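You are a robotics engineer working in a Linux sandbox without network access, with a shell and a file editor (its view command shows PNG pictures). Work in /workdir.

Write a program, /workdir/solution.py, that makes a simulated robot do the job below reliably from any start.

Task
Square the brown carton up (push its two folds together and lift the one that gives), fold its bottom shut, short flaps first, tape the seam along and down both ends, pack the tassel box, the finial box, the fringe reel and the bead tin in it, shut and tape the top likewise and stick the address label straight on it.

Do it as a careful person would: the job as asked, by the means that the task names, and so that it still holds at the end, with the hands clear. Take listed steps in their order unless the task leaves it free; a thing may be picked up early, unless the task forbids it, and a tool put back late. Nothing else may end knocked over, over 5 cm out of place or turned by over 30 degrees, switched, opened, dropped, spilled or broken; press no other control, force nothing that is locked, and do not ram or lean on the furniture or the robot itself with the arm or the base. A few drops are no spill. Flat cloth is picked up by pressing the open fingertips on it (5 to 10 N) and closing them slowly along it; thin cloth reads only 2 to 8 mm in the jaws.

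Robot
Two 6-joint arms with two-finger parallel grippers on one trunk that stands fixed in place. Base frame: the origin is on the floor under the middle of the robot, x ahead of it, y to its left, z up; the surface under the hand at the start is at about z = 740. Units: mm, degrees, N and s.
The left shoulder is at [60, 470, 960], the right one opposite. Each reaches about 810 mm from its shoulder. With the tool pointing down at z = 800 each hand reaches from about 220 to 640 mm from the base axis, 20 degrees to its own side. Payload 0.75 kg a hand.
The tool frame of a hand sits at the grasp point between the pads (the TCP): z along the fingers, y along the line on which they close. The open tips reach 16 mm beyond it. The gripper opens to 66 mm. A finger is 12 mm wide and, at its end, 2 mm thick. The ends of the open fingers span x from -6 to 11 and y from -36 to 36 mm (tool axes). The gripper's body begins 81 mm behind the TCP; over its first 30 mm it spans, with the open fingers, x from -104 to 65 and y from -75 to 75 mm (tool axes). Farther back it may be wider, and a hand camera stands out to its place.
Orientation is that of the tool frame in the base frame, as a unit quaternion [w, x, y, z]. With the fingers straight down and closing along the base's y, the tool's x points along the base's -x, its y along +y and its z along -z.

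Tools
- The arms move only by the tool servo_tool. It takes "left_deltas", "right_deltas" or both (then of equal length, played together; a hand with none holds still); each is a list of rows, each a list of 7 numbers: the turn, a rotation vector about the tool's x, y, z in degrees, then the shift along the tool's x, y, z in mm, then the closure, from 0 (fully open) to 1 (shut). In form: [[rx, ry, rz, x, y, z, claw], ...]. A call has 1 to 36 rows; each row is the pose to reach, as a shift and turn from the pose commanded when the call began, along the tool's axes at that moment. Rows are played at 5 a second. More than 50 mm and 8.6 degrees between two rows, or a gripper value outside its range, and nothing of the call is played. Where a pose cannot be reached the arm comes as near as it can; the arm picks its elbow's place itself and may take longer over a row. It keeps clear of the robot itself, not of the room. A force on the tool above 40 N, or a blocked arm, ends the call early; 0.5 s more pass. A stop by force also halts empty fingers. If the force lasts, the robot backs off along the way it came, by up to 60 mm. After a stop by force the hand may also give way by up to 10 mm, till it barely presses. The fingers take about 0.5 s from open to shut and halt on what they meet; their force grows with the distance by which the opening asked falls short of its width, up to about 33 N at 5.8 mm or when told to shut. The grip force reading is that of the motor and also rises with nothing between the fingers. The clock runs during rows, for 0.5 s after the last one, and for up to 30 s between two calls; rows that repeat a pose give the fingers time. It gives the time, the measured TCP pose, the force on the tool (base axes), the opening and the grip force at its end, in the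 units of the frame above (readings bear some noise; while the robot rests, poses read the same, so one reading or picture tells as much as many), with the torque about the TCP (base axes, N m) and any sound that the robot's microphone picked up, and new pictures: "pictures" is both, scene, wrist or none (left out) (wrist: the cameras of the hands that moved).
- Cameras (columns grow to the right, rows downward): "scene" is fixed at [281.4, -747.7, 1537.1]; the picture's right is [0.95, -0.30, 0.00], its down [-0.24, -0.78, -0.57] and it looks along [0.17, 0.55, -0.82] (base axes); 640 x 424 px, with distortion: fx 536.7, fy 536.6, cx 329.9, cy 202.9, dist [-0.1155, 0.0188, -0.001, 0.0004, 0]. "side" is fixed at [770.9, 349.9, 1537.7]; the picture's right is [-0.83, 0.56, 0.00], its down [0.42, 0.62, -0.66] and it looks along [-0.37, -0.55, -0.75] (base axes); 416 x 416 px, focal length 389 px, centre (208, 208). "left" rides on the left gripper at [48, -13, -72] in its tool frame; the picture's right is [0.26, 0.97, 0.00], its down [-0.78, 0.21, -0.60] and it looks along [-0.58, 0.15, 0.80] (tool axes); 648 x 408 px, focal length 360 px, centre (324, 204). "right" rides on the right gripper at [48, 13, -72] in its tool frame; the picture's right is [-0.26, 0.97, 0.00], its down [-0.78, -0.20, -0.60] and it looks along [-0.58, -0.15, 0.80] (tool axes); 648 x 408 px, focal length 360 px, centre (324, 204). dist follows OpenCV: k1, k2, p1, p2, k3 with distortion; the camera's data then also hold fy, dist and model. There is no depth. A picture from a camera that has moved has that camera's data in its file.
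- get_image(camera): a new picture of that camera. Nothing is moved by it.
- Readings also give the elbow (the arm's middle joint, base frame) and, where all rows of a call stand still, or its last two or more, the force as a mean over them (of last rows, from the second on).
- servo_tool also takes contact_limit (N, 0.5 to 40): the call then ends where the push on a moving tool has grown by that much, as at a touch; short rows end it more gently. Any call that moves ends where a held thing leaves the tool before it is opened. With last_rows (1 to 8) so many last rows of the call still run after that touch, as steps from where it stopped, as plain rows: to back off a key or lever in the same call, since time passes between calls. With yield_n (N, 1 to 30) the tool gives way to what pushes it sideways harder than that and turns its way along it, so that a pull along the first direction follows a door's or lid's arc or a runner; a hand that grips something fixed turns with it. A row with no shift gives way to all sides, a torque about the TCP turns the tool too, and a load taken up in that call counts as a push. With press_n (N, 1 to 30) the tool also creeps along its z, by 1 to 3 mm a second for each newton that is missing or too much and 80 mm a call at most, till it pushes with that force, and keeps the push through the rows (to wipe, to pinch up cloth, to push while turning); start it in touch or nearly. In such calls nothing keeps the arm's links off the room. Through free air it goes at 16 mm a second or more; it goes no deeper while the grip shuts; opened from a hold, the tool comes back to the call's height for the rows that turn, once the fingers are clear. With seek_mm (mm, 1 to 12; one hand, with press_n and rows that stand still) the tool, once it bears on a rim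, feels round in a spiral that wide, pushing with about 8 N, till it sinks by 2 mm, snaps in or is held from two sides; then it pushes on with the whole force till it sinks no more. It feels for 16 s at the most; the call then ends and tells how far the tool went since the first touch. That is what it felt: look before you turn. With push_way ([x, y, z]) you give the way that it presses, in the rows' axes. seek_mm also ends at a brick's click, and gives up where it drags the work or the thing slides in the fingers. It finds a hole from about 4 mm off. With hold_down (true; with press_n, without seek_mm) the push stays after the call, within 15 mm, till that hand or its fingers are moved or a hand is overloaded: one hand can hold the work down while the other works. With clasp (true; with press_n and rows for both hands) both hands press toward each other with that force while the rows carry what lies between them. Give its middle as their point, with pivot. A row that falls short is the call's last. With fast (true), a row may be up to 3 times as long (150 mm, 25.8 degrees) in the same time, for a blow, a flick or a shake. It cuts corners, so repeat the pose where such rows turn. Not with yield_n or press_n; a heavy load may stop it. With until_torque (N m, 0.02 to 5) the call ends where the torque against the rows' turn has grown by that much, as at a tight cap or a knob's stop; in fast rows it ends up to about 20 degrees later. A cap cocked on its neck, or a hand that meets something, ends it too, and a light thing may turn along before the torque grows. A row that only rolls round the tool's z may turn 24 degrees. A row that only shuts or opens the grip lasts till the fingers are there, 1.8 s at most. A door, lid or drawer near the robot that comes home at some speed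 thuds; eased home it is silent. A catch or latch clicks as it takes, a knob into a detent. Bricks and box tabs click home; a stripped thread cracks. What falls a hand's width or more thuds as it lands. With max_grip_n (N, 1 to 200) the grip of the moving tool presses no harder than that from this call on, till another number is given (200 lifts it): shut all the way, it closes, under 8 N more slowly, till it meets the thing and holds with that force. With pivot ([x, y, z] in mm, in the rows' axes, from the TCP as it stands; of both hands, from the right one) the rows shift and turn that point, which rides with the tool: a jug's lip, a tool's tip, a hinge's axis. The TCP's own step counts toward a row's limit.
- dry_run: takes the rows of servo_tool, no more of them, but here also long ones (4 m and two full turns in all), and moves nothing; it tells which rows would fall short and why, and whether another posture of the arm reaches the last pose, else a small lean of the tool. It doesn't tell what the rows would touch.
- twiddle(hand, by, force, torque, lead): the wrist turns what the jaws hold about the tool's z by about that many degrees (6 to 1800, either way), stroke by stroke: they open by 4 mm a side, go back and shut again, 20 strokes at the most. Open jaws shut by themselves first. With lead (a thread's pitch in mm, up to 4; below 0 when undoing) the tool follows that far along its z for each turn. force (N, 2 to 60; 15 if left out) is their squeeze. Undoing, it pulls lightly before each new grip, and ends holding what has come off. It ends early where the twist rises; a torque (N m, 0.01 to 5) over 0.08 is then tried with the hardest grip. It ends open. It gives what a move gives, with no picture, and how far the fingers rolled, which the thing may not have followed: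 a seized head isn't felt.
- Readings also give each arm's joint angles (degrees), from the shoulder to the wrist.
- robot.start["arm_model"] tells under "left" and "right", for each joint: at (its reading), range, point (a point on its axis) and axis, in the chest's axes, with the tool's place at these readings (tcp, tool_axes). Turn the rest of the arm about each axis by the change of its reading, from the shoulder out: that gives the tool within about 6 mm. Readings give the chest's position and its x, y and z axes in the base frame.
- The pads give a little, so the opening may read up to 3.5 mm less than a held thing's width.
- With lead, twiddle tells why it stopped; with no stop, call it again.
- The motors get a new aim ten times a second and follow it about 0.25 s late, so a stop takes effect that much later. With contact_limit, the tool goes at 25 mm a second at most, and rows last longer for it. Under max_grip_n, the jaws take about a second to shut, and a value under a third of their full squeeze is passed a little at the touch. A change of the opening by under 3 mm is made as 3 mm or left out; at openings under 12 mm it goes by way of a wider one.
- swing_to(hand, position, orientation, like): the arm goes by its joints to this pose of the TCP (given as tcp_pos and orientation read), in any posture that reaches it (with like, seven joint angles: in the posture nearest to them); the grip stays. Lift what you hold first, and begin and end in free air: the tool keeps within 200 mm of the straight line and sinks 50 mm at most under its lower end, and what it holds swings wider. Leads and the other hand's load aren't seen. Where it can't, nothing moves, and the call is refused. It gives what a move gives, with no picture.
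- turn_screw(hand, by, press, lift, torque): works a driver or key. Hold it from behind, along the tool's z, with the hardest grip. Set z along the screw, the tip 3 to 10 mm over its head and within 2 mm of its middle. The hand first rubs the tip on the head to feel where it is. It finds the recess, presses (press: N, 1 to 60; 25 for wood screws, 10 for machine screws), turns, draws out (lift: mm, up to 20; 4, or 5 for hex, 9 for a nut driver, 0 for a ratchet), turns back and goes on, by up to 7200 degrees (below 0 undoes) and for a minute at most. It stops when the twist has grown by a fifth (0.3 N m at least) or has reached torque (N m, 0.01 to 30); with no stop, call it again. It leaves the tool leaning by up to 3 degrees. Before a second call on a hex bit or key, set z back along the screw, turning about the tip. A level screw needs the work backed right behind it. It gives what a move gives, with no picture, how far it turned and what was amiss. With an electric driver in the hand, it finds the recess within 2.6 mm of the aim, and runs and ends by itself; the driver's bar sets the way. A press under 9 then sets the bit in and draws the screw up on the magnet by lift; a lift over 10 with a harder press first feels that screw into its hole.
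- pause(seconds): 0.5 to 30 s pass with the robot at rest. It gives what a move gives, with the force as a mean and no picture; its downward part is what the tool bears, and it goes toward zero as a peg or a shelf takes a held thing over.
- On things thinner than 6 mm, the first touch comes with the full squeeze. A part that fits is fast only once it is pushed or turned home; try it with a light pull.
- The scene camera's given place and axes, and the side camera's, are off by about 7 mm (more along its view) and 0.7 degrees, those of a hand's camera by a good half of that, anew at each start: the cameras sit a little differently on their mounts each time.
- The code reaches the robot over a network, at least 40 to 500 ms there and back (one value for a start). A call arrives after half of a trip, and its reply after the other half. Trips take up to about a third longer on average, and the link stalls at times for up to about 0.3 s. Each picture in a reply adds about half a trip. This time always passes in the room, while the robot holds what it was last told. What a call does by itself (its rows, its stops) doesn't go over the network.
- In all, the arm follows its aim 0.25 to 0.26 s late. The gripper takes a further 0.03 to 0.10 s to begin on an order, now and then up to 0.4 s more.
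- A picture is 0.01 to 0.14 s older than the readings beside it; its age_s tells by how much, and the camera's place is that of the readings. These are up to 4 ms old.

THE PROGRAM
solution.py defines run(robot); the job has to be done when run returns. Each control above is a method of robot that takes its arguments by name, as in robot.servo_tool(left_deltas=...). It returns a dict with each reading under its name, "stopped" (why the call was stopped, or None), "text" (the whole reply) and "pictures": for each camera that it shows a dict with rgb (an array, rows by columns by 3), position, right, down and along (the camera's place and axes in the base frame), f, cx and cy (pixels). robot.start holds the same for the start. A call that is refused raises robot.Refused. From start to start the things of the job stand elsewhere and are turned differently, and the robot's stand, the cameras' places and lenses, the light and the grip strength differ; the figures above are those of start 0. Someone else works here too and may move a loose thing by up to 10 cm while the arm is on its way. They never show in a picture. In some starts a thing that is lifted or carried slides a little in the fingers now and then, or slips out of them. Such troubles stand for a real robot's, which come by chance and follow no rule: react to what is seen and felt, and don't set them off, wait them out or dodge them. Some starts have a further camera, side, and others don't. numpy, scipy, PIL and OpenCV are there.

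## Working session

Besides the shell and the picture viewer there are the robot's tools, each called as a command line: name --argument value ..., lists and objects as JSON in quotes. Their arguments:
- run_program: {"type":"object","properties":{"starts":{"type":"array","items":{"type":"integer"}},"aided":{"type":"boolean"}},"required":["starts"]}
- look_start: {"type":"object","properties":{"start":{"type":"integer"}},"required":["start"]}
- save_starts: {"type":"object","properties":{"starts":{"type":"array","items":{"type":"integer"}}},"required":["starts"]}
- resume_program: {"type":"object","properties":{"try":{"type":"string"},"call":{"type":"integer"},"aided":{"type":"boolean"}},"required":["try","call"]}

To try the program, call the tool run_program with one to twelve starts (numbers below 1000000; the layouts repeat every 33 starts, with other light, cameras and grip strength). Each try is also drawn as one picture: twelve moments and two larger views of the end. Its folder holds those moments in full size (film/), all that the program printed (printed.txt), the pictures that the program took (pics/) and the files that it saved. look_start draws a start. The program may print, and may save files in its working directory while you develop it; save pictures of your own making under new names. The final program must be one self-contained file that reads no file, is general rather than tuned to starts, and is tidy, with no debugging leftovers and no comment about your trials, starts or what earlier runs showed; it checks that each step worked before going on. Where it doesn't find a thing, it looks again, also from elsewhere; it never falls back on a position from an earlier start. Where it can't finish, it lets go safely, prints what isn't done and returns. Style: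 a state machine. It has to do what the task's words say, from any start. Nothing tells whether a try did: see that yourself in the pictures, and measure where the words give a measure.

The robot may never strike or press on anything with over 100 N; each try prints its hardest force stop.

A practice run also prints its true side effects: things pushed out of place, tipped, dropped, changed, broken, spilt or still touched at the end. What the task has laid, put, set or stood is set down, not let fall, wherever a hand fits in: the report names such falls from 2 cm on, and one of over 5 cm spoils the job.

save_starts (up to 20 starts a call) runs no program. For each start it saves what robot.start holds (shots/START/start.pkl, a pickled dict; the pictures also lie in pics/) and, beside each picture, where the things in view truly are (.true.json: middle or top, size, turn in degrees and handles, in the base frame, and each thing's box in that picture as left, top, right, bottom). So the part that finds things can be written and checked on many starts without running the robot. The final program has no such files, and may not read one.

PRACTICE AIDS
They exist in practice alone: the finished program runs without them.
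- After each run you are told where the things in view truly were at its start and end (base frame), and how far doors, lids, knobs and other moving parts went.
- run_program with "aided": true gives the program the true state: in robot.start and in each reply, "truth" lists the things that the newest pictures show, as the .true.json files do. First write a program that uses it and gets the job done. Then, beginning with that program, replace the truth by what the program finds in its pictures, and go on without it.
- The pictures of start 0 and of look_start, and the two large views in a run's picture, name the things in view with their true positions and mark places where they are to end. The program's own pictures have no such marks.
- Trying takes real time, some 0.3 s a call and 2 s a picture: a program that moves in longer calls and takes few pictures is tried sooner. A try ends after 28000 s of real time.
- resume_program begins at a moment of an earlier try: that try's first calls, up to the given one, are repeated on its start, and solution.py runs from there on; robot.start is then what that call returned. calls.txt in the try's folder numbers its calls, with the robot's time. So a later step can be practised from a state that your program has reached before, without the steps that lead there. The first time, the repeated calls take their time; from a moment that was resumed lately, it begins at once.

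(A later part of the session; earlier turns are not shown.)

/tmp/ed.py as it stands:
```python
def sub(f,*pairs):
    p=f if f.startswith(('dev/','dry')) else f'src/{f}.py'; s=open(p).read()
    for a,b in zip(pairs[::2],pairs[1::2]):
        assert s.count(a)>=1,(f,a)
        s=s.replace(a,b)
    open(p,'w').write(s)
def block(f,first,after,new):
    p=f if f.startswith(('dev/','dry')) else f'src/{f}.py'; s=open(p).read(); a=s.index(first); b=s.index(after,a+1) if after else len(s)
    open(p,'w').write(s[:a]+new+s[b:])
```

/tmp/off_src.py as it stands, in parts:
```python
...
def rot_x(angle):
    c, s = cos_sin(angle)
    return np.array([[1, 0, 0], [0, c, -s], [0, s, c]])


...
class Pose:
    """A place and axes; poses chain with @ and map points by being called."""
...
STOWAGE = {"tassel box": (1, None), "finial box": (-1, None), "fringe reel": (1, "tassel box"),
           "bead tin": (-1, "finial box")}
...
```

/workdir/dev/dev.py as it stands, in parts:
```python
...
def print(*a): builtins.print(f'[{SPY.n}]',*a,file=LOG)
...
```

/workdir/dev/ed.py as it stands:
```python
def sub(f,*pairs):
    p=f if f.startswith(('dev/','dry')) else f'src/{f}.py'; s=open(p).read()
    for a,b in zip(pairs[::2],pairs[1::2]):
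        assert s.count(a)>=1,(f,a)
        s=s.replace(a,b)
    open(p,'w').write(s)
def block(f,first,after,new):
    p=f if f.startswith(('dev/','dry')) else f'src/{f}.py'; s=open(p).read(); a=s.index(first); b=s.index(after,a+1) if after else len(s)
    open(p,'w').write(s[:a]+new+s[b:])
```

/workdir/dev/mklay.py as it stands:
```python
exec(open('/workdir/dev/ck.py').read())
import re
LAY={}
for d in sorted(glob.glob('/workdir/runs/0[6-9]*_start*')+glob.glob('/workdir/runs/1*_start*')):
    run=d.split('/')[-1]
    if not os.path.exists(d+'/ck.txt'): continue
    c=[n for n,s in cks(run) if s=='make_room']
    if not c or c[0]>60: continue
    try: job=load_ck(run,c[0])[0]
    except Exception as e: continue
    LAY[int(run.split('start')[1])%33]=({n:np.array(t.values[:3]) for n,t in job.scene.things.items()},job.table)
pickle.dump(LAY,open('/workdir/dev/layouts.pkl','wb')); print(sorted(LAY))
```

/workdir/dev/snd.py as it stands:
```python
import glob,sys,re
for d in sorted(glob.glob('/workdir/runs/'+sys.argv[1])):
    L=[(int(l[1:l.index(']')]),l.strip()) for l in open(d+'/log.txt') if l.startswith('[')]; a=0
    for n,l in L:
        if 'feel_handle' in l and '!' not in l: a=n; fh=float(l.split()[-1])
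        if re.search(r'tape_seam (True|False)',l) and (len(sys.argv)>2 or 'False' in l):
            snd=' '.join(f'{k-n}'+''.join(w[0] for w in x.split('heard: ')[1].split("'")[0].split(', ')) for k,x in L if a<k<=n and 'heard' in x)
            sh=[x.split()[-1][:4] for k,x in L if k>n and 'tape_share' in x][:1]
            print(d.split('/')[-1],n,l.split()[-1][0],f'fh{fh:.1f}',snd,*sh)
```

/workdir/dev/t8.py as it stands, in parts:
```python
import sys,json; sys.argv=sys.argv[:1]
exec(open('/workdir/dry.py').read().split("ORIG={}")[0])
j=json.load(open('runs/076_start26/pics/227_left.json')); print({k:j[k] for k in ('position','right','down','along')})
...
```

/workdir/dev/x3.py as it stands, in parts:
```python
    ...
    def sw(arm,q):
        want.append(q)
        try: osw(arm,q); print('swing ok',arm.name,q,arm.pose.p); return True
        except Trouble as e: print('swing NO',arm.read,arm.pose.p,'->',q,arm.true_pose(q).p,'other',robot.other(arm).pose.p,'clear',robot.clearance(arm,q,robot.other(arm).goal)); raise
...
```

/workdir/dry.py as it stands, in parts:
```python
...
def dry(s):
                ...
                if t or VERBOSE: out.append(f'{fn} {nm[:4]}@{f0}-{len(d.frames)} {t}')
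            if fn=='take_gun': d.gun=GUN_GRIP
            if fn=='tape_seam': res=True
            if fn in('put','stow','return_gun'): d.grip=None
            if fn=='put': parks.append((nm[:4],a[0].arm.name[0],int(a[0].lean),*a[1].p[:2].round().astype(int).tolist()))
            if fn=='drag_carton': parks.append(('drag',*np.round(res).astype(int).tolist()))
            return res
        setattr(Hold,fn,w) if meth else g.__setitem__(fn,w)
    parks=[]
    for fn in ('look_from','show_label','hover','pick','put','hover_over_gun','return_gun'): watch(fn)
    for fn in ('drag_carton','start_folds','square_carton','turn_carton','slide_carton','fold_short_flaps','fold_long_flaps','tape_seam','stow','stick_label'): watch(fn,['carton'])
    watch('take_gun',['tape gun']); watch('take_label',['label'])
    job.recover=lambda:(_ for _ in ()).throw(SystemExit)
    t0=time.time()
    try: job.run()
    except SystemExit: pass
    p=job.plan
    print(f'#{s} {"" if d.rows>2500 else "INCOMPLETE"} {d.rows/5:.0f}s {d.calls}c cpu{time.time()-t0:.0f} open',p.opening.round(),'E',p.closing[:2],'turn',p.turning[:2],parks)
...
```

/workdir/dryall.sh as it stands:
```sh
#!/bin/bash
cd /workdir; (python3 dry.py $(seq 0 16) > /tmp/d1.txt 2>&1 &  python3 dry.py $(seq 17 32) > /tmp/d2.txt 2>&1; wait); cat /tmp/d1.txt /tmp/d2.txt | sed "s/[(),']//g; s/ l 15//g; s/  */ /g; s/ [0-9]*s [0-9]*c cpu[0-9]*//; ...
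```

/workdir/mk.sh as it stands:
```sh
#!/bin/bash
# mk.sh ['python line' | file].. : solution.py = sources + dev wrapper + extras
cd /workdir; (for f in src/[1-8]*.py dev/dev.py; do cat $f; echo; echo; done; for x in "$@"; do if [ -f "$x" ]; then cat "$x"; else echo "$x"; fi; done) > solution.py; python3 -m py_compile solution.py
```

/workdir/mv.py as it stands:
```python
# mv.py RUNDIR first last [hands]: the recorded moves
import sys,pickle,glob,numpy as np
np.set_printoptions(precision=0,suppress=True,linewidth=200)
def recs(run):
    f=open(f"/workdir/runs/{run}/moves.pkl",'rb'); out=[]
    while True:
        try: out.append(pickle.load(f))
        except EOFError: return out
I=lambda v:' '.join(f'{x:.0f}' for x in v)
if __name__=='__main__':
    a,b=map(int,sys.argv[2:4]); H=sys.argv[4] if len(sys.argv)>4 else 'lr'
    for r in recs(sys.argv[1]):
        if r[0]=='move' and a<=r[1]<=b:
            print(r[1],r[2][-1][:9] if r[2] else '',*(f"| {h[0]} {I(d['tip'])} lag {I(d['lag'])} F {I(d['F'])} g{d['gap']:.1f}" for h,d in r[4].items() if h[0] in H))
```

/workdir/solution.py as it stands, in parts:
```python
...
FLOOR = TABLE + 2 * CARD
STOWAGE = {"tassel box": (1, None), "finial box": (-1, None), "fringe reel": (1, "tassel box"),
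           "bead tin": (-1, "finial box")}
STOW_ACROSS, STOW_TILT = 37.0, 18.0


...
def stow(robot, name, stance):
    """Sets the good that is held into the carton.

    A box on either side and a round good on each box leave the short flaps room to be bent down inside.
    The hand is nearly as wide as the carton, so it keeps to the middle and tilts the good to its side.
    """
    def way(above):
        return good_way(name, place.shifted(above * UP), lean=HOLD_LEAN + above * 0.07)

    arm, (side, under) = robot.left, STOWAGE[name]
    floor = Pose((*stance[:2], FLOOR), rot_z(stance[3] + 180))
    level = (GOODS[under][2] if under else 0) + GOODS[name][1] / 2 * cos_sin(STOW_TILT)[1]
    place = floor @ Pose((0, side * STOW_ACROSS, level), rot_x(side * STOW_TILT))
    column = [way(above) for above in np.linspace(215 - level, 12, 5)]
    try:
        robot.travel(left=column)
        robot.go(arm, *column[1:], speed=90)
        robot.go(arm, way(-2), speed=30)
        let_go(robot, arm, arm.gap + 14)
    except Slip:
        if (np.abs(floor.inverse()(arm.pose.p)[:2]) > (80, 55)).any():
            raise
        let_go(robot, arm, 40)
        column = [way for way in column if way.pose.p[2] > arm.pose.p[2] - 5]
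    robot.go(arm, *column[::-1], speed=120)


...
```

View /workdir/v/a.png

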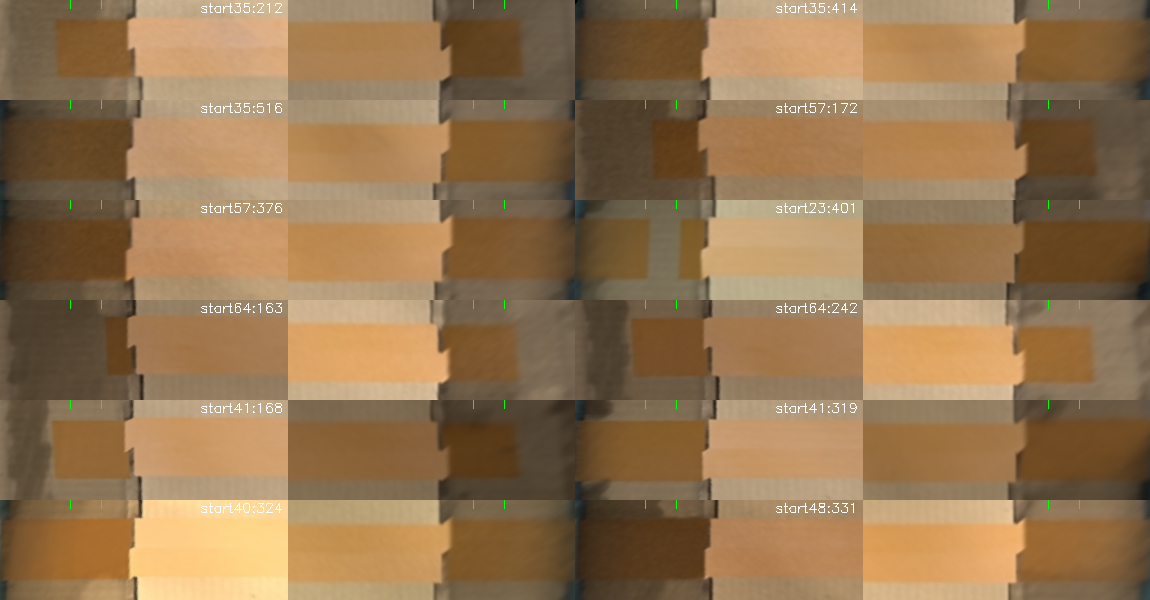

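```bash
cd /workdir; grep -E "== pack|== fold_short top" runs/079_start41/log.txt | tr '\n' ' '; echo; python3 mv.py 079_start41 226 240 l | grep -E "pick|stow"; python3 - <<'EOF'
import sys,glob,numpy as np
sys.argv=['x']; exec(open('mv.py').read().split("if __name__")[0])
for d in sorted(glob.glob('runs/07[79]_*')):
    R=[r for r in recs(d[5:]) if r[0]=='move' and r[2] and r[2][-1]=='stow' and 'left' in r[4]]
    o=[]
    for a,b in zip(R,R[1:]):
        if b[4]['left']['gap']>a[4]['left']['gap']+5 and b[1]==a[1]+1: o.append(f"z{a[4]['left']['tip'][2]:.0f}/{a[4]['left']['lag'][2]:.0f}/F{a[4]['left']['F'][2]:.0f}")
    print(d[7:].replace('_start',':'),*o,end=' | ')
EOF
grep -n "^GOODS" -A2 src/*.py
```

```text
[184] == pack top t=466 [199] == pack top t=512 [212] == pack top t=538 [225] == pack top t=565 [238] == pack top t=591 [238] == fold_short top t=591 
231 pick | l 463 230 748 lag -1 0 -1 F 1 1 4 g65.4
232 pick | l 463 230 747 lag -1 0 -2 F -1 2 3 g51.1
233 pick | l 463 230 806 lag -1 -0 -3 F -1 -0 -7 g51.1
234 stow | l 330 -87 971 lag -4 -1 1 F -1 -1 2 g51.1
235 stow | l 333 -85 811 lag -0 0 0 F -9 13 0 g51.1
236 stow | l 331 -91 810 lag -3 -5 13 F -9 9 9 g51.1
237 stow | l 329 -95 812 lag -4 -9 15 F -3 3 8 g64.4
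238 stow | l 334 -86 967 lag 0 -0 -4 F 2 -2 -5 g65.2
7:23 | 7:26 z759/2/F5 z765/3/F5 z796/0/F1 z807/10/F7 | 7:56 z765/7/F6 z763/1/F2 z798/2/F2 z813/16/F9 | 7:57 z759/2/F3 z764/2/F2 z797/1/F2 z803/6/F4 | 7:58 z759/1/F2 z765/4/F4 z796/0/F2 z807/10/F7 | 7:59 z759/1/F4 z764/3/F5 z798/3/F3 z808/11/F8 | 7:60 z760/3/F5 z763/2/F4 z797/1/F1 z799/2/F2 | 7:61 z758/1/F3 z762/0/F3 z798/2/F1 z802/5/F3 | 7:62 z759/2/F3 z762/1/F2 z797/2/F1 z807/10/F7 | 7:63 z759/2/F2 z761/-1/F1 z797/1/F1 z803/6/F2 | 9:23 z758/1/F3 z766/5/F5 z797/2/F2 z804/7/F5 | 9:35 z758/1/F4 z764/2/F4 z796/1/F1 z805/8/F5 | 9:37 z758/1/F3 z761/-0/F2 z797/1/F2 z805/8/F6 | 9:40 z758/1/F3 z763/1/F2 z796/1/F2 z805/8/F5 | 9:41 z759/2/F4 z765/4/F4 z798/3/F2 z810/13/F9 | 9:48 z759/1/F5 z766/5/F5 z798/2/F2 z808/11/F8 | 9:49 z758/0/F3 z765/3/F4 z797/1/F3 z806/9/F6 | 9:50 z761/4/F5 z763/1/F3 z796/0/F2 z805/8/F5 | 9:64 z758/1/F3 z763/2/F3 z797/1/F1 z805/8/F5 | 9:65 z760/3/F4 z767/5/F5 z797/2/F3 z805/8/F5 | 9:89 z760/3/F3 z766/4/F5 z797/1/F2 z806/9/F6 | 9:95 z759/2/F3 z765/3/F3 z797/1/F1 z799/2/F2 | src/35_things.py:10:GOODS = {"tassel box": (90, 48, 30), "finial box": (75, 45, 35), "fringe reel": (54, 54, 38), "bead tin": (54, 54, 34)}
src/35_things.py-11-LABEL = (114.5, 76.5, 75.0)  # the third is its height on the feeder; its x runs from the free end onto the feeder
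src/35_things.py-12-
```

```bash
cd /workdir; cat > /tmp/e1.py <<'EOF'
exec(open('dev/ed.py').read())
sub('60_goods','''STOWAGE = {"tassel box": (1, None), "finial box": (-1, None), "fringe reel": (1, "tassel box"),
           "bead tin": (-1, "finial box")}
STOW_ACROSS, STOW_TILT = 37.0, 18.0
''','''STOWAGE = {"tassel box": (38, None), "finial box": (-37, None),  # mm across the carton, and what it stands on
           "fringe reel": (46, "tassel box"), "bead tin": (-38, "finial box")}
STOW_TILT = 18.0
''','''    arm, (side, under) = robot.left, STOWAGE[name]
''','''    arm, (across, under) = robot.left, STOWAGE[name]
''','''Pose((0, side * STOW_ACROSS, level), rot_x(side * STOW_TILT))''','''Pose((0, across, level), rot_x(np.copysign(STOW_TILT, across)))''')
EOF
python3 /tmp/e1.py; python3 dev/wrap.py; python3 dev/mklay.py >/dev/null; python3 - <<'EOF'
s=open('/workdir/dry.py').read()
if 'SWINGS' not in s:
    s=s.replace("    parks=[]\n","    parks=[]; SWINGS=r.swing\n    def sw(arm,q):\n        if arm.held and q[4]*arm.goal[4]<0: out.append(f'FLIP with load {arm.held:.1f} {arm.goal.round()} {q.round()}')\n        SWINGS(arm,q)\n    r.swing=sw\n")
    open('/workdir/dry.py','w').write(s)
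EOF
timeout 570 ./dryall.sh | grep -v -E "^#[0-9]+ open|cam/label:[0-9]"; grep -c "^#" /tmp/d1.txt /tmp/d2.txt; grep -B1 FLIP /tmp/d?.txt | cut -c1-60
```

```text
 put bead@46-51 l.finger/finial box:1
 turn_carton @112-114 l.d405/fringe reel:-4
 turn_carton @116-118 r.d405/tape gun:2
 turn_carton @116-118 r.d405/tape gun:-5
 slide_carton @119-123 l.cam/label:-1
/tmp/d1.txt:17
/tmp/d2.txt:16
```

```bash
cd /workdir; ./mk.sh "CFG['peek']=False"
```

```text
(no output)
```

run_program --starts '[49,89,66,67,69,71,72,75,76,77,78,79]'

```text
start 49: the program ran to its end; ended at 975 s after 406 calls; force stops 0; side effects: fringe reel was let fall 3 cm into its place; picture: runs/081_start49/film.png
truly, at the start (base frame, mm): brown carton middle [361.0, -197.0, 742.0], turned -76.0 degrees; tassel box middle [317.0, 7.0, 755.0], turned 57.0 degrees; brown carton inside top [318.0, -208.0, 828.0], turned -76.0 degrees; finial box middle [318.0, 140.0, 757.0], turned -17.0 degrees; fringe reel middle [426.0, 39.0, 759.0], turned -143.0 degrees; bead tin middle [419.0, 237.0, 757.0], turned -19.0 degrees; address label middle [559.0, 98.0, 815.0], turned -79.0 degrees; brown carton left wall middle [353.0, -163.0, 749.0], turned to 2.0 degrees (shut 90.0, open 0.0); brown carton left bottom flap middle [265.0, -185.0, 749.0], turned to 0.0 degrees (shut 90.0, open 0.0); brown carton front bottom flap middle [270.0, -220.0, 742.0], turned to 0.0 degrees (shut 90.0, open 0.0); label feeder middle [584.0, 103.0, 777.0], turned -79.0 degrees; brown carton back wall middle [402.0, -362.0, 752.0], turned to 178.0 degrees (shut 90.0, open 0.0); brown carton left top flap middle [440.0, -141.0, 749.0], turned to 0.0 degrees (shut 90.0, open 0.0); brown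 carton front top flap middle [452.0, -175.0, 742.0], turned to 0.0 degrees (shut 90.0, open 0.0); brown carton back bottom flap middle [311.0, -385.0, 752.0], turned to 0.0 degrees (shut 90.0, open 0.0); brown carton back top flap middle [493.0, -339.0, 752.0], turned to 0.0 degrees (shut 90.0, open 0.0)
truly, at the end (base frame, mm): brown carton middle [454.0, -100.0, 792.0], turned -46.0 degrees; tassel box middle [417.0, -134.0, 762.0], turned 133.0 degrees; brown carton inside top [392.0, -161.0, 748.0], turned -46.0 degrees; finial box middle [364.0, -190.0, 763.0], turned -44.0 degrees; fringe reel middle [426.0, -132.0, 796.0], turned -144.0 degrees; bead tin middle [359.0, -186.0, 797.0], turned -20.0 degrees; address label middle [410.0, -124.0, 845.0], turned -136.0 degrees; brown carton right top flap middle [446.0, -215.0, 839.0], turned to 90.0 degrees (shut 90.0, open 0.0); brown carton back top flap middle [358.0, -188.0, 843.0], turned to 90.3 degrees (shut 90.0, open 0.0); brown carton right wall middle [475.0, -247.0, 792.0], turned to 91.3 degrees (shut 90.0, open 0.0); brown carton back wall middle [327.0, -218.0, 792.0], turned to 88.7 degrees (shut 90.0, open 0.0); red tape gun middle [505.0, -592.0, 769.0], turned 7.0 degrees; brown carton front top flap middle [423.0, -130.0, 843.0], turned to 90.3 degrees (shut 90.0, open 0.0); brown carton right bottom flap middle [446.0, -215.0, 745.0], turned to 89.7 degrees (shut 90.0, open 0.0); label feeder middle [584.0, 103.0, 777.0], turned -79.0 degrees; brown carton left top flap middle [335.0, -104.0, 838.0], turned to 91.4 degrees (shut 90.0, open 0.0)
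truly, parts that move: brown carton left wall turns from 90 (shut) to 0 (open) degrees: 2 at the start, 2 to 135 on the way, 91.3 at the end; brown carton left bottom flap turns from 90 (shut) to 0 (open) degrees: 0 at the start, 0 to 167.7 on the way, 89.7 at the end; brown carton front bottom flap turns from 90 (shut) to 0 (open) degrees: 0 at the start, 0 to 90.3 on the way, 90 at the end; brown carton back wall turns from 90 (shut) to 0 (open) degrees: 178 at the start, 45 to 178 on the way, 88.7 at the end; brown carton left top flap turns from 90 (shut) to 0 (open) degrees: 0 at the start, 0 to 167.6 on the way, 91.4 at the end; brown carton front top flap turns from 90 (shut) to 0 (open) degrees: 0 at the start, -1.3 to 90.3 on the way, 90.3 at the end; brown carton back bottom flap turns from 90 (shut) to 0 (open) degrees: 0 at the start, 0 to 90.3 on the way, 90 at the end; brown carton back top flap turns from 90 (shut) to 0 (open) degrees: 0 at the start, -3.6 to 90.3 on the way, 90.3 at the end

start 89: the program ran to its end; ended at 877 s after 346 calls; force stops 0; side effects: none; picture: runs/081_start89/film.png
truly, at the start (base frame, mm): tassel box middle [335.0, -30.0, 755.0], turned -139.0 degrees; brown carton inside top [457.0, -226.0, 828.0], turned -117.0 degrees; finial box middle [332.0, 206.0, 757.0], turned 67.0 degrees; fringe reel middle [471.0, -45.0, 759.0], turned -33.0 degrees; bead tin middle [544.0, 176.0, 757.0], turned 83.0 degrees; address label middle [597.0, 9.0, 815.0], turned -109.0 degrees; brown carton back bottom flap middle [336.0, -356.0, 752.0], turned to 0.0 degrees (shut 90.0, open 0.0); brown carton front bottom flap middle [413.0, -204.0, 742.0], turned to 0.0 degrees (shut 90.0, open 0.0);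 brown carton left bottom flap middle [432.0, -175.0, 749.0], turned to 0.0 degrees (shut 90.0, open 0.0); brown carton right bottom flap middle [324.0, -389.0, 745.0], turned to -0.0 degrees (shut 90.0, open 0.0); brown carton back wall middle [420.0, -398.0, 752.0], turned to 178.0 degrees (shut 90.0, open 0.0); brown carton left wall middle [512.0, -215.0, 749.0], turned to 2.0 degrees (shut 90.0, open 0.0); brown carton right wall middle [404.0, -430.0, 745.0], turned to 2.0 degrees (shut 90.0, open 0.0); label feeder middle [622.0, 0.0, 777.0], turned -109.0 degrees; brown carton back top flap middle [504.0, -440.0, 752.0], turned to 0.0 degrees (shut 90.0, open 0.0); brown carton left top flap middle [593.0, -255.0, 749.0], turned to 0.0 degrees (shut 90.0, open 0.0)
truly, at the end (base frame, mm): brown carton middle [451.0, -95.0, 792.0], turned -44.0 degrees; tassel box middle [417.0, -132.0, 762.0], turned -44.0 degrees; brown carton inside top [391.0, -158.0, 748.0], turned -44.0 degrees; finial box middle [363.0, -183.0, 764.0], turned -46.0 degrees; fringe reel middle [422.0, -123.0, 796.0], turned 0.0 degrees; bead tin middle [365.0, -181.0, 799.0], turned 66.0 degrees; address label middle [409.0, -121.0, 845.0], turned -134.0 degrees; brown carton right top flap middle [447.0, -209.0, 839.0], turned to 90.0 degrees (shut 90.0, open 0.0); brown carton back top flap middle [357.0, -186.0, 843.0], turned to 90.3 degrees (shut 90.0, open 0.0); brown carton back wall middle [328.0, -217.0, 792.0], turned to 88.2 degrees (shut 90.0, open 0.0); brown carton right wall middle [477.0, -240.0, 792.0], turned to 91.8 degrees (shut 90.0, open 0.0); brown carton front top flap middle [421.0, -126.0, 843.0], turned to 90.3 degrees (shut 90.0, open 0.0); red tape gun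 middle [499.0, -675.0, 769.0], turned 12.0 degrees; brown carton left top flap middle [332.0, -103.0, 838.0], turned to 91.8 degrees (shut 90.0, open 0.0)
truly, parts that move: brown carton back bottom flap turns from 90 (shut) to 0 (open) degrees: 0 at the start, 0 to 90.3 on the way, 90 at the end; brown carton front bottom flap turns from 90 (shut) to 0 (open) degrees: 0 at the start, 0 to 90.3 on the way, 90 at the end; brown carton left bottom flap turns from 90 (shut) to 0 (open) degrees: 0 at the start, 0 to 167.4 on the way, 89.7 at the end; brown carton right bottom flap turns from 90 (shut) to 0 (open) degrees: -0 at the start, -0 to 159.2 on the way, 89.7 at the end; brown carton back wall turns from 90 (shut) to 0 (open) degrees: 178 at the start, 45 to 178 on the way, 88.2 at the end; brown carton left wall turns from 90 (shut) to 0 (open) degrees: 2 at the start, 2 to 135 on the way, 91.8 at the end; brown carton right wall turns from 90 (shut) to 0 (open) degrees: 2 at the start, 2 to 135 on the way, 91.8 at the end; brown carton back top flap turns from 90 (shut) to 0 (open) degrees: 0 at the start, -4.8 to 90.3 on the way, 90.3 at the end

start 66: the program ran to its end; ended at 1041 s after 424 calls; force stops 0; side effects: none; picture: runs/081_start66/film.png
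truly, at the start (base frame, mm): brown carton middle [435.0, -215.0, 742.0], turned -90.0 degrees; tassel box middle [320.0, -10.0, 755.0], turned -2.0 degrees; brown carton inside top [390.0, -215.0, 828.0], turned -90.0 degrees; finial box middle [403.0, 46.0, 757.0], turned 93.0 degrees; fringe reel middle [416.0, -36.0, 759.0], turned -8.0 degrees; bead tin middle [416.0, 168.0, 757.0], turned 120.0 degrees; address label middle [540.0, 30.0, 815.0], turned -90.0 degrees; brown carton left bottom flap middle [345.0, -180.0, 749.0], turned to 0.0 degrees (shut 90.0, open 0.0); brown carton front bottom flap middle [341.0, -215.0, 742.0], turned to 0.0 degrees (shut 90.0, open 0.0); brown carton left wall middle [435.0, -180.0, 749.0], turned to 2.0 degrees (shut 90.0, open 0.0); brown carton back bottom flap middle [341.0, -385.0, 752.0], turned to 0.0 degrees (shut 90.0, open 0.0); brown carton back wall middle [435.0, -385.0, 752.0], turned to 178.0 degrees (shut 90.0, open 0.0); brown carton left top flap middle [525.0, -180.0, 749.0], turned to 0.0 degrees (shut 90.0, open 0.0); brown carton front top flap middle [529.0, -215.0, 742.0], turned to 0.0 degrees (shut 90.0, open 0.0); brown carton right bottom flap middle [345.0, -420.0, 745.0], turned to -0.0 degrees (shut 90.0, open 0.0); brown carton right wall middle [435.0, -420.0, 745.0], turned to 2.0 degrees (shut 90.0, open 0.0)
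truly, at the end (base frame, mm): brown carton middle [456.0, -100.0, 792.0], turned -40.0 degrees; tassel box middle [430.0, -137.0, 762.0], turned -44.0 degrees; brown carton inside top [401.0, -166.0, 748.0], turned -40.0 degrees; finial box middle [377.0, -196.0, 763.0], turned 140.0 degrees; fringe reel middle [430.0, -131.0, 796.0], turned 60.0 degrees; bead tin middle [376.0, -193.0, 797.0], turned 125.0 degrees; address label middle [418.0, -128.0, 845.0], turned -129.0 degrees; brown carton back top flap middle [369.0, -197.0, 843.0], turned to 90.3 degrees (shut 90.0, open 0.0); brown carton right top flap middle [460.0, -215.0, 839.0], turned to 90.0 degrees (shut 90.0, open 0.0); brown carton back wall middle [341.0, -230.0, 792.0], turned to 88.6 degrees (shut 90.0, open 0.0); red tape gun middle [462.0, -635.0, 769.0], turned 4.0 degrees; brown carton right wall middle [492.0, -243.0, 792.0], turned to 91.4 degrees (shut 90.0, open 0.0); brown carton front top flap middle [429.0, -133.0, 843.0], turned to 90.3 degrees (shut 90.0, open 0.0); brown carton left top flap middle [338.0, -115.0, 838.0], turned to 91.6 degrees (shut 90.0, open 0.0); brown carton right bottom flap middle [460.0, -215.0, 745.0], turned to 89.7 degrees (shut 90.0, open 0.0); brown carton back bottom flap middle [369.0, -197.0, 742.0], turned to 90.0 degrees (shut 90.0, open 0.0)
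truly, parts that move: brown carton left bottom flap turns from 90 (shut) to 0 (open) degrees: 0 at the start, 0 to 167.6 on the way, 89.7 at the end; brown carton front bottom flap turns from 90 (shut) to 0 (open) degrees: 0 at the start, 0 to 90.3 on the way, 90 at the end; brown carton left wall turns from 90 (shut) to 0 (open) degrees: 2 at the start, 2 to 135 on the way, 91.4 at the end; brown carton back bottom flap turns from 90 (shut) to 0 (open) degrees: 0 at the start, 0 to 90.3 on the way, 90 at the end; brown carton back wall turns from 90 (shut) to 0 (open) degrees: 178 at the start, 45 to 178 on the way, 88.6 at the end; brown carton left top flap turns from 90 (shut) to 0 (open) degrees: 0 at the start, 0 to 166.9 on the way, 91.6 at the end; brown carton front top flap turns from 90 (shut) to 0 (open) degrees: 0 at the start, -0.9 to 90.3 on the way, 90.3 at the end; brown carton right bottom flap turns from 90 (shut) to 0 (open) degrees: -0 at the start, -0 to 158.9 on the way, 89.7 at the end

start 67: the program ran to its end; ended at 1013 s after 417 calls; force stops 0; side effects: none; picture: runs/081_start67/film.png
truly, at the start (base frame, mm): brown carton middle [485.0, -115.0, 742.0], turned -90.0 degrees; tassel box middle [329.0, 63.0, 755.0], turned 105.0 degrees; brown carton inside top [440.0, -115.0, 828.0], turned -90.0 degrees; finial box middle [423.0, 146.0, 757.0], turned -171.0 degrees; fringe reel middle [537.0, 74.0, 759.0], turned 151.0 degrees; bead tin middle [382.0, 258.0, 757.0], turned -120.0 degrees; address label middle [531.0, 193.0, 815.0], turned -78.0 degrees; brown carton left bottom flap middle [395.0, -80.0, 749.0], turned to 0.0 degrees (shut 90.0, open 0.0); brown carton front bottom flap middle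 [391.0, -115.0, 742.0], turned to 0.0 degrees (shut 90.0, open 0.0); brown carton left wall middle [485.0, -80.0, 749.0], turned to 2.0 degrees (shut 90.0, open 0.0); brown carton back bottom flap middle [391.0, -285.0, 752.0], turned to 0.0 degrees (shut 90.0, open 0.0); label feeder middle [556.0, 198.0, 777.0], turned -78.0 degrees; brown carton right bottom flap middle [395.0, -320.0, 745.0], turned to -0.0 degrees (shut 90.0, open 0.0); brown carton back wall middle [485.0, -285.0, 752.0], turned to 178.0 degrees (shut 90.0, open 0.0); brown carton left top flap middle [575.0, -80.0, 749.0], turned to 0.0 degrees (shut 90.0, open 0.0); brown carton front top flap middle [579.0, -115.0, 742.0], turned to 0.0 degrees (shut 90.0, open 0.0)
truly, at the end (base frame, mm): brown carton middle [451.0, -98.0, 792.0], turned -41.0 degrees; tassel box middle [425.0, -126.0, 762.0], turned 132.0 degrees; brown carton inside top [394.0, -163.0, 748.0], turned -41.0 degrees; finial box middle [369.0, -190.0, 763.0], turned 138.0 degrees; fringe reel middle [423.0, -122.0, 796.0], turned 79.0 degrees; bead tin middle [365.0, -188.0, 797.0], turned -102.0 degrees; address label middle [407.0, -124.0, 845.0], turned -132.0 degrees; brown carton right top flap middle [452.0, -212.0, 839.0], turned to 90.0 degrees (shut 90.0, open 0.0); brown carton back top flap middle [362.0, -193.0, 843.0], turned to 90.3 degrees (shut 90.0, open 0.0); label feeder middle [556.0, 198.0, 777.0], turned -78.0 degrees; brown carton back wall middle [334.0, -225.0, 792.0], turned to 88.6 degrees (shut 90.0, open 0.0); brown carton right wall middle [484.0, -242.0, 792.0], turned to 91.4 degrees (shut 90.0, open 0.0); red tape gun middle [563.0, -475.0, 769.0], turned 3.0 degrees; brown carton front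 top flap middle [423.0, -130.0, 843.0], turned to 90.3 degrees (shut 90.0, open 0.0); brown carton left top flap middle [332.0, -111.0, 838.0], turned to 91.4 degrees (shut 90.0, open 0.0); brown carton back bottom flap middle [362.0, -193.0, 742.0], turned to 90.0 degrees (shut 90.0, open 0.0)
truly, parts that move: brown carton left bottom flap turns from 90 (shut) to 0 (open) degrees: 0 at the start, 0 to 167.5 on the way, 89.7 at the end; brown carton front bottom flap turns from 90 (shut) to 0 (open) degrees: 0 at the start, 0 to 90.3 on the way, 90 at the end; brown carton left wall turns from 90 (shut) to 0 (open) degrees: 2 at the start, 2 to 135 on the way, 91.4 at the end; brown carton back bottom flap turns from 90 (shut) to 0 (open) degrees: 0 at the start, 0 to 90.3 on the way, 90 at the end; brown carton right bottom flap turns from 90 (shut) to 0 (open) degrees: -0 at the start, -0 to 159.2 on the way, 89.7 at the end; brown carton back wall turns from 90 (shut) to 0 (open) degrees: 178 at the start, 45 to 178 on the way, 88.6 at the end; brown carton left top flap turns from 90 (shut) to 0 (open) degrees: 0 at the start, 0 to 167.4 on the way, 91.4 at the end; brown carton front top flap turns from 90 (shut) to 0 (open) degrees: 0 at the start, -1.4 to 90.3 on the way, 90.3 at the end

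start 69: the program ran to its end; ended at 926 s after 347 calls; force stops 0; side effects: fringe reel was let fall 4 cm into its place; picture: runs/081_start69/film.png
truly, at the start (base frame, mm): brown carton middle [386.0, -198.0, 742.0], turned -74.0 degrees; tassel box middle [387.0, 140.0, 755.0], turned 95.0 degrees; brown carton inside top [343.0, -211.0, 828.0], turned -74.0 degrees; finial box middle [305.0, 8.0, 757.0], turned -101.0 degrees; fringe reel middle [281.0, 139.0, 759.0], turned 21.0 degrees; bead tin middle [426.0, 30.0, 757.0], turned 106.0 degrees; address label middle [524.0, 100.0, 815.0], turned -82.0 degrees; brown carton left wall middle [376.0, -164.0, 749.0], turned to 2.0 degrees (shut 90.0, open 0.0); brown carton back wall middle [434.0, -361.0, 752.0], turned to 178.0 degrees (shut 90.0, open 0.0); brown carton front bottom flap middle [296.0, -225.0, 742.0], turned to 0.0 degrees (shut 90.0, open 0.0); brown carton left bottom flap middle [290.0, -190.0, 749.0], turned to 0.0 degrees (shut 90.0, open 0.0); brown carton back bottom flap middle [344.0, -388.0, 752.0], turned to 0.0 degrees (shut 90.0, open 0.0); brown carton right wall middle [444.0, -395.0, 745.0], turned to 2.0 degrees (shut 90.0, open 0.0); brown carton front top flap middle [476.0, -172.0, 742.0], turned to 0.0 degrees (shut 90.0, open 0.0); brown carton left top flap middle [462.0, -139.0, 749.0], turned to 0.0 degrees (shut 90.0, open 0.0); brown carton right bottom flap middle [357.0, -420.0, 745.0], turned to -0.0 degrees (shut 90.0, open 0.0)
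truly, at the end (base frame, mm): brown carton middle [459.0, -98.0, 792.0], turned -42.0 degrees; tassel box middle [429.0, -131.0, 762.0], turned 134.0 degrees; brown carton inside top [400.0, -162.0, 748.0], turned -42.0 degrees; finial box middle [376.0, -187.0, 763.0], turned -41.0 degrees; fringe reel middle [435.0, -131.0, 796.0], turned 67.0 degrees; bead tin middle [371.0, -186.0, 797.0], turned 97.0 degrees; address label middle [419.0, -122.0, 845.0], turned -133.0 degrees; brown carton right top flap middle [457.0, -212.0, 839.0], turned to 90.0 degrees (shut 90.0, open 0.0); brown carton back top flap middle [367.0, -191.0, 843.0], turned to 90.3 degrees (shut 90.0, open 0.0); brown carton back wall middle [338.0, -223.0, 792.0], turned to 88.3 degrees (shut 90.0, open 0.0); brown carton right wall middle [488.0, -242.0, 792.0], turned to 91.7 degrees (shut 90.0, open 0.0); red tape gun middle [494.0, -640.0, 769.0], turned -4.0 degrees; label feeder middle [550.0, 103.0, 777.0], turned -82.0 degrees; brown carton front top flap middle [430.0, -130.0, 843.0], turned to 90.3 degrees (shut 90.0, open 0.0); brown carton left top flap middle [339.0, -108.0, 838.0], turned to 92.2 degrees (shut 90.0, open 0.0); brown carton back bottom flap middle [367.0, -191.0, 742.0], turned to 90.0 degrees (shut 90.0, open 0.0)
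truly, parts that move: brown carton left wall turns from 90 (shut) to 0 (open) degrees: 2 at the start, 2 to 135 on the way, 91.7 at the end; brown carton back wall turns from 90 (shut) to 0 (open) degrees: 178 at the start, 45 to 178 on the way, 88.3 at the end; brown carton front bottom flap turns from 90 (shut) to 0 (open) degrees: 0 at the start, 0 to 90.3 on the way, 90 at the end; brown carton left bottom flap turns from 90 (shut) to 0 (open) degrees: 0 at the start, 0 to 167.3 on the way, 89.7 at the end; brown carton back bottom flap turns from 90 (shut) to 0 (open) degrees: 0 at the start, 0 to 90.3 on the way, 90 at the end; brown carton right wall turns from 90 (shut) to 0 (open) degrees: 2 at the start, 2 to 135 on the way, 91.7 at the end; brown carton front top flap turns from 90 (shut) to 0 (open) degrees: 0 at the start, -0.2 to 90.3 on the way, 90.3 at the end; brown carton left top flap turns from 90 (shut) to 0 (open) degrees: 0 at the start, 0 to 167.6 on the way, 92.2 at the end

start 71: the program ran to its end; ended at 1061 s after 421 calls; force stops 0; side effects: none; picture: runs/081_start71/film.png
truly, at the start (base frame, mm): brown carton middle [485.0, -165.0, 742.0], turned -90.0 degrees; tassel box middle [337.0, 8.0, 755.0], turned 41.0 degrees; brown carton inside top [440.0, -165.0, 828.0], turned -90.0 degrees; finial box middle [376.0, 153.0, 757.0], turned -154.0 degrees; fringe reel middle [458.0, 59.0, 759.0], turned 89.0 degrees; bead tin middle [528.0, 212.0, 757.0], turned 35.0 degrees; address label middle [590.0, 80.0, 815.0], turned -90.0 degrees; brown carton left bottom flap middle [395.0, -130.0, 749.0], turned to 0.0 degrees (shut 90.0, open 0.0); brown carton front bottom flap middle [391.0, -165.0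, 742.0], turned to 0.0 degrees (shut 90.0, open 0.0); brown carton left wall middle [485.0, -130.0, 749.0], turned to 2.0 degrees (shut 90.0, open 0.0); brown carton back bottom flap middle [391.0, -335.0, 752.0], turned to 0.0 degrees (shut 90.0, open 0.0); brown carton back wall middle [485.0, -335.0, 752.0], turned to 178.0 degrees (shut 90.0, open 0.0); brown carton right bottom flap middle [395.0, -370.0, 745.0], turned to -0.0 degrees (shut 90.0, open 0.0); brown carton left top flap middle [575.0, -130.0, 749.0], turned to 0.0 degrees (shut 90.0, open 0.0); brown carton front top flap middle [579.0, -165.0, 742.0], turned to 0.0 degrees (shut 90.0, open 0.0); brown carton right wall middle [485.0, -370.0, 745.0], turned to 2.0 degrees (shut 90.0, open 0.0)
truly, at the end (base frame, mm): brown carton middle [455.0, -94.0, 792.0], turned -42.0 degrees; tassel box middle [423.0, -130.0, 762.0], turned 133.0 degrees; brown carton inside top [397.0, -158.0, 748.0], turned -42.0 degrees; finial box middle [370.0, -186.0, 763.0], turned 138.0 degrees; fringe reel middle [426.0, -120.0, 796.0], turned 63.0 degrees; bead tin middle [369.0, -180.0, 797.0], turned 22.0 degrees; address label middle [412.0, -122.0, 845.0], turned -132.0 degrees; brown carton right top flap middle [454.0, -208.0, 839.0], turned to 90.1 degrees (shut 90.0, open 0.0); brown carton back top flap middle [363.0, -187.0, 843.0], turned to 90.3 degrees (shut 90.0, open 0.0); brown carton back wall middle [334.0, -219.0, 792.0], turned to 88.2 degrees (shut 90.0, open 0.0); brown carton right wall middle [485.0, -238.0, 792.0], turned to 91.8 degrees (shut 90.0, open 0.0); red tape gun middle [514.0, -584.0, 769.0], turned 4.0 degrees; brown carton front top flap middle [426.0, -126.0, 843.0], turned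 to 90.3 degrees (shut 90.0, open 0.0); brown carton left top flap middle [335.0, -105.0, 837.0], turned to 92.4 degrees (shut 90.0, open 0.0); brown carton right bottom flap middle [454.0, -208.0, 745.0], turned to 89.7 degrees (shut 90.0, open 0.0); brown carton back bottom flap middle [363.0, -187.0, 742.0], turned to 90.0 degrees (shut 90.0, open 0.0)
truly, parts that move: brown carton left bottom flap turns from 90 (shut) to 0 (open) degrees: 0 at the start, 0 to 167.5 on the way, 89.7 at the end; brown carton front bottom flap turns from 90 (shut) to 0 (open) degrees: 0 at the start, 0 to 90.3 on the way, 90 at the end; brown carton left wall turns from 90 (shut) to 0 (open) degrees: 2 at the start, 2 to 135 on the way, 91.8 at the end; brown carton back bottom flap turns from 90 (shut) to 0 (open) degrees: 0 at the start, 0 to 90.3 on the way, 90 at the end; brown carton back wall turns from 90 (shut) to 0 (open) degrees: 178 at the start, 45 to 178 on the way, 88.2 at the end; brown carton right bottom flap turns from 90 (shut) to 0 (open) degrees: -0 at the start, -0 to 159.3 on the way, 89.7 at the end; brown carton left top flap turns from 90 (shut) to 0 (open) degrees: 0 at the start, 0 to 167.5 on the way, 92.4 at the end; brown carton front top flap turns from 90 (shut) to 0 (open) degrees: 0 at the start, -0.1 to 90.3 on the way, 90.3 at the end

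start 72: the program ran to its end; ended at 826 s after 334 calls; force stops 0; side effects: none; picture: runs/081_start72/film.png
truly, at the start (base frame, mm): brown carton middle [408.0, -126.0, 742.0], turned -73.0 degrees; tassel box middle [350.0, 69.0, 755.0], turned -109.0 degrees; brown carton inside top [366.0, -140.0, 828.0], turned -73.0 degrees; finial box middle [370.0, 190.0, 757.0], turned -118.0 degrees; fringe reel middle [504.0, 56.0, 759.0], turned 79.0 degrees; bead tin middle [479.0, 147.0, 757.0], turned 157.0 degrees; address label middle [617.0, 152.0, 815.0], turned -56.0 degrees; brown carton front bottom flap middle [319.0, -154.0, 742.0], turned to 0.0 degrees (shut 90.0, open 0.0); brown carton left bottom flap middle [312.0, -120.0, 749.0], turned to 0.0 degrees (shut 90.0, open 0.0); brown carton left wall middle [398.0, -93.0, 749.0], turned to 2.0 degrees (shut 90.0, open 0.0); brown carton back bottom flap middle [369.0, -316.0, 752.0], turned to 0.0 degrees (shut 90.0, open 0.0); brown carton back wall middle [459.0, -289.0, 752.0], turned to 178.0 degrees (shut 90.0, open 0.0); brown carton left top flap middle [484.0, -66.0, 749.0], turned to 0.0 degrees (shut 90.0, open 0.0); brown carton front top flap middle [498.0, -99.0, 742.0], turned to 0.0 degrees (shut 90.0, open 0.0); brown carton back top flap middle [548.0, -261.0, 752.0], turned to 0.0 degrees (shut 90.0, open 0.0); leaflet middle [751.0, -177.0, 873.0], turned -96.0 degrees
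truly, at the end (base frame, mm): brown carton middle [452.0, -92.0, 792.0], turned -43.0 degrees; tassel box middle [426.0, -121.0, 762.0], turned -47.0 degrees; brown carton inside top [393.0, -155.0, 748.0], turned -43.0 degrees; finial box middle [366.0, -182.0, 763.0], turned -42.0 degrees; fringe reel middle [425.0, -118.0, 796.0], turned 93.0 degrees; bead tin middle [363.0, -180.0, 797.0], turned 152.0 degrees; address label middle [412.0, -114.0, 845.0], turned -133.0 degrees; brown carton right top flap middle [449.0, -207.0, 839.0], turned to 90.0 degrees (shut 90.0, open 0.0); brown carton back top flap middle [359.0, -184.0, 843.0], turned to 90.3 degrees (shut 90.0, open 0.0); brown carton back wall middle [330.0, -215.0, 792.0], turned to 88.5 degrees (shut 90.0, open 0.0); brown carton right wall middle [479.0, -238.0, 792.0], turned to 91.5 degrees (shut 90.0, open 0.0); brown carton front top flap middle [423.0, -124.0, 843.0], turned to 90.3 degrees (shut 90.0, open 0.0); red tape gun middle [589.0, -557.0, 769.0], turned -21.0 degrees; label feeder middle [638.0, 167.0, 777.0], turned -56.0 degrees; brown carton left top flap middle [333.0, -100.0, 838.0], turned to 91.6 degrees (shut 90.0, open 0.0)
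truly, parts that move: brown carton front bottom flap turns from 90 (shut) to 0 (open) degrees: 0 at the start, -0.1 to 90.3 on the way, 90 at the end; brown carton left bottom flap turns from 90 (shut) to 0 (open) degrees: 0 at the start, 0 to 167.6 on the way, 89.7 at the end; brown carton left wall turns from 90 (shut) to 0 (open) degrees: 2 at the start, 2 to 135 on the way, 91.5 at the end; brown carton back bottom flap turns from 90 (shut) to 0 (open) degrees: 0 at the start, -0.1 to 90.3 on the way, 90 at the end; brown carton back wall turns from 90 (shut) to 0 (open) degrees: 178 at the start, 45 to 178 on the way, 88.5 at the end; brown carton left top flap turns from 90 (shut) to 0 (open) degrees: 0 at the start, 0 to 167.5 on the way, 91.6 at the end; brown carton front top flap turns from 90 (shut) to 0 (open) degrees: 0 at the start, -0.3 to 90.3 on the way, 90.3 at the end; brown carton back top flap turns from 90 (shut) to 0 (open) degrees: 0 at the start, -4.5 to 90.3 on the way, 90.3 at the end

start 75: the program ran to its end; ended at 989 s after 390 calls; force stops 0; side effects: fringe reel was let fall 3 cm into its place; picture: runs/081_start75/film.png
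truly, at the start (base frame, mm): brown carton middle [554.0, -282.0, 742.0], turned -81.0 degrees; tassel box middle [414.0, -39.0, 755.0], turned 142.0 degrees; brown carton inside top [510.0, -288.0, 828.0], turned -81.0 degrees; finial box middle [413.0, 156.0, 757.0], turned -126.0 degrees; fringe reel middle [323.0, 133.0, 759.0], turned -106.0 degrees; bead tin middle [548.0, 14.0, 757.0], turned 92.0 degrees; address label middle [629.0, -56.0, 815.0], turned -92.0 degrees; brown carton left bottom flap middle [460.0, -260.0, 749.0], turned to 0.0 degrees (shut 90.0, open 0.0); brown carton front bottom flap middle [462.0, -296.0, 742.0], turned to 0.0 degrees (shut 90.0, open 0.0); brown carton back bottom flap middle [487.0, -464.0, 752.0], turned to 0.0 degrees (shut 90.0, open 0.0); brown carton left wall middle [549.0, -247.0, 749.0], turned to 2.0 degrees (shut 90.0, open 0.0); brown carton right bottom flap middle [497.0, -498.0, 745.0], turned to -0.0 degrees (shut 90.0, open 0.0); brown carton back wall middle [580.0, -449.0, 752.0], turned to 178.0 degrees (shut 90.0, open 0.0); brown carton right wall middle [585.0, -484.0, 745.0], turned to 2.0 degrees (shut 90.0, open 0.0); brown carton left top flap middle [638.0, -233.0, 749.0], turned to 0.0 degrees (shut 90.0, open 0.0); brown carton front top flap middle [647.0, -267.0, 742.0], turned to 0.0 degrees (shut 90.0, open 0.0)
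truly, at the end (base frame, mm): brown carton middle [454.0, -139.0, 792.0], turned -48.0 degrees; tassel box middle [423.0, -168.0, 762.0], turned 125.0 degrees; brown carton inside top [390.0, -197.0, 748.0], turned -48.0 degrees; finial box middle [360.0, -221.0, 763.0], turned -47.0 degrees; fringe reel middle [426.0, -172.0, 796.0], turned -151.0 degrees; bead tin middle [358.0, -219.0, 797.0], turned 163.0 degrees; address label middle [410.0, -158.0, 845.0], turned -139.0 degrees; brown carton right top flap middle [442.0, -253.0, 839.0], turned to 90.0 degrees (shut 90.0, open 0.0); brown carton back top flap middle [354.0, -222.0, 843.0], turned to 90.3 degrees (shut 90.0, open 0.0); brown carton right wall middle [469.0, -286.0, 792.0], turned to 91.7 degrees (shut 90.0, open 0.0); brown carton back wall middle [322.0, -251.0, 792.0], turned to 88.3 degrees (shut 90.0, open 0.0); brown carton front top flap middle [422.0, -168.0, 843.0], turned to 90.3 degrees (shut 90.0, open 0.0); pale spindle middle [510.0, 704.0, 791.0], turned -90.0 degrees; red tape gun middle [553.0, -685.0, 769.0], turned 20.0 degrees; bulb block middle [405.0, 730.0, 751.0], turned -90.0 degrees; brown carton left top flap middle [334.0, -138.0, 838.0], turned to 92.0 degrees (shut 90.0, open 0.0)
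truly, parts that move: brown carton left bottom flap turns from 90 (shut) to 0 (open) degrees: 0 at the start, 0 to 167.2 on the way, 89.7 at the end; brown carton front bottom flap turns from 90 (shut) to 0 (open) degrees: 0 at the start, 0 to 90.3 on the way, 90 at the end; brown carton back bottom flap turns from 90 (shut) to 0 (open) degrees: 0 at the start, 0 to 90.3 on the way, 90 at the end; brown carton left wall turns from 90 (shut) to 0 (open) degrees: 2 at the start, 2 to 135 on the way, 91.7 at the end; brown carton right bottom flap turns from 90 (shut) to 0 (open) degrees: -0 at the start, -0 to 159.1 on the way, 89.7 at the end; brown carton back wall turns from 90 (shut) to 0 (open) degrees: 178 at the start, 45 to 178 on the way, 88.3 at the end; brown carton right wall turns from 90 (shut) to 0 (open) degrees: 2 at the start, 2 to 135 on the way, 91.7 at the end; brown carton left top flap turns from 90 (shut) to 0 (open) degrees: 0 at the start, -1.3 to 167.7 on the way, 92 at the end

start 76: the program ran to its end; ended at 974 s after 371 calls; force stops 0; side effects: none; picture: runs/081_start76/film.png
truly, at the start (base frame, mm): brown carton middle [485.0, -165.0, 742.0], turned -90.0 degrees; tassel box middle [346.0, 2.0, 755.0], turned -172.0 degrees; brown carton inside top [440.0, -165.0, 828.0], turned -90.0 degrees; finial box middle [375.0, 125.0, 757.0], turned 3.0 degrees; fringe reel middle [489.0, -3.0, 759.0], turned 93.0 degrees; bead tin middle [409.0, 202.0, 757.0], turned -25.0 degrees; address label middle [590.0, 80.0, 815.0], turned -90.0 degrees; brown carton left bottom flap middle [395.0, -130.0, 749.0], turned to 0.0 degrees (shut 90.0, open 0.0); brown carton front bottom flap middle [391.0, -165.0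, 742.0], turned to 0.0 degrees (shut 90.0, open 0.0); brown carton left wall middle [485.0, -130.0, 749.0], turned to 2.0 degrees (shut 90.0, open 0.0); brown carton back bottom flap middle [391.0, -335.0, 752.0], turned to 0.0 degrees (shut 90.0, open 0.0); brown carton right bottom flap middle [395.0, -370.0, 745.0], turned to -0.0 degrees (shut 90.0, open 0.0); brown carton back wall middle [485.0, -335.0, 752.0], turned to 178.0 degrees (shut 90.0, open 0.0); brown carton left top flap middle [575.0, -130.0, 749.0], turned to 0.0 degrees (shut 90.0, open 0.0); brown carton right wall middle [485.0, -370.0, 745.0], turned to 2.0 degrees (shut 90.0, open 0.0); brown carton front top flap middle [579.0, -165.0, 742.0], turned to 0.0 degrees (shut 90.0, open 0.0)
truly, at the end (base frame, mm): brown carton middle [447.0, -92.0, 792.0], turned -44.0 degrees; tassel box middle [409.0, -130.0, 762.0], turned 136.0 degrees; brown carton inside top [386.0, -155.0, 748.0], turned -44.0 degrees; finial box middle [358.0, -181.0, 763.0], turned -43.0 degrees; fringe reel middle [416.0, -118.0, 796.0], turned 93.0 degrees; bead tin middle [355.0, -177.0, 797.0], turned -38.0 degrees; address label middle [404.0, -116.0, 845.0], turned -134.0 degrees; brown carton right top flap middle [442.0, -207.0, 839.0], turned to 90.0 degrees (shut 90.0, open 0.0); brown carton back top flap middle [352.0, -182.0, 843.0], turned to 90.3 degrees (shut 90.0, open 0.0); brown carton back wall middle [322.0, -214.0, 792.0], turned to 88.3 degrees (shut 90.0, open 0.0); brown carton right wall middle [472.0, -238.0, 792.0], turned to 91.7 degrees (shut 90.0, open 0.0); red tape gun middle [511.0, -588.0, 769.0], turned 4.0 degrees; brown carton front top flap middle [417.0, -123.0, 843.0],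 turned to 90.3 degrees (shut 90.0, open 0.0); brown carton left top flap middle [327.0, -99.0, 838.0], turned to 92.2 degrees (shut 90.0, open 0.0)
truly, parts that move: brown carton left bottom flap turns from 90 (shut) to 0 (open) degrees: 0 at the start, 0 to 167.4 on the way, 89.7 at the end; brown carton front bottom flap turns from 90 (shut) to 0 (open) degrees: 0 at the start, 0 to 90.3 on the way, 90 at the end; brown carton left wall turns from 90 (shut) to 0 (open) degrees: 2 at the start, 2 to 135 on the way, 91.7 at the end; brown carton back bottom flap turns from 90 (shut) to 0 (open) degrees: 0 at the start, 0 to 90.3 on the way, 90 at the end; brown carton right bottom flap turns from 90 (shut) to 0 (open) degrees: -0 at the start, -0 to 158.7 on the way, 89.7 at the end; brown carton back wall turns from 90 (shut) to 0 (open) degrees: 178 at the start, 45 to 178 on the way, 88.3 at the end; brown carton left top flap turns from 90 (shut) to 0 (open) degrees: 0 at the start, 0 to 167.1 on the way, 92.2 at the end; brown carton right wall turns from 90 (shut) to 0 (open) degrees: 2 at the start, 2 to 135 on the way, 91.7 at the end

start 77: the program ran to its end; ended at 1257 s after 543 calls; force stops 0; side effects: none; picture: runs/081_start77/film.png
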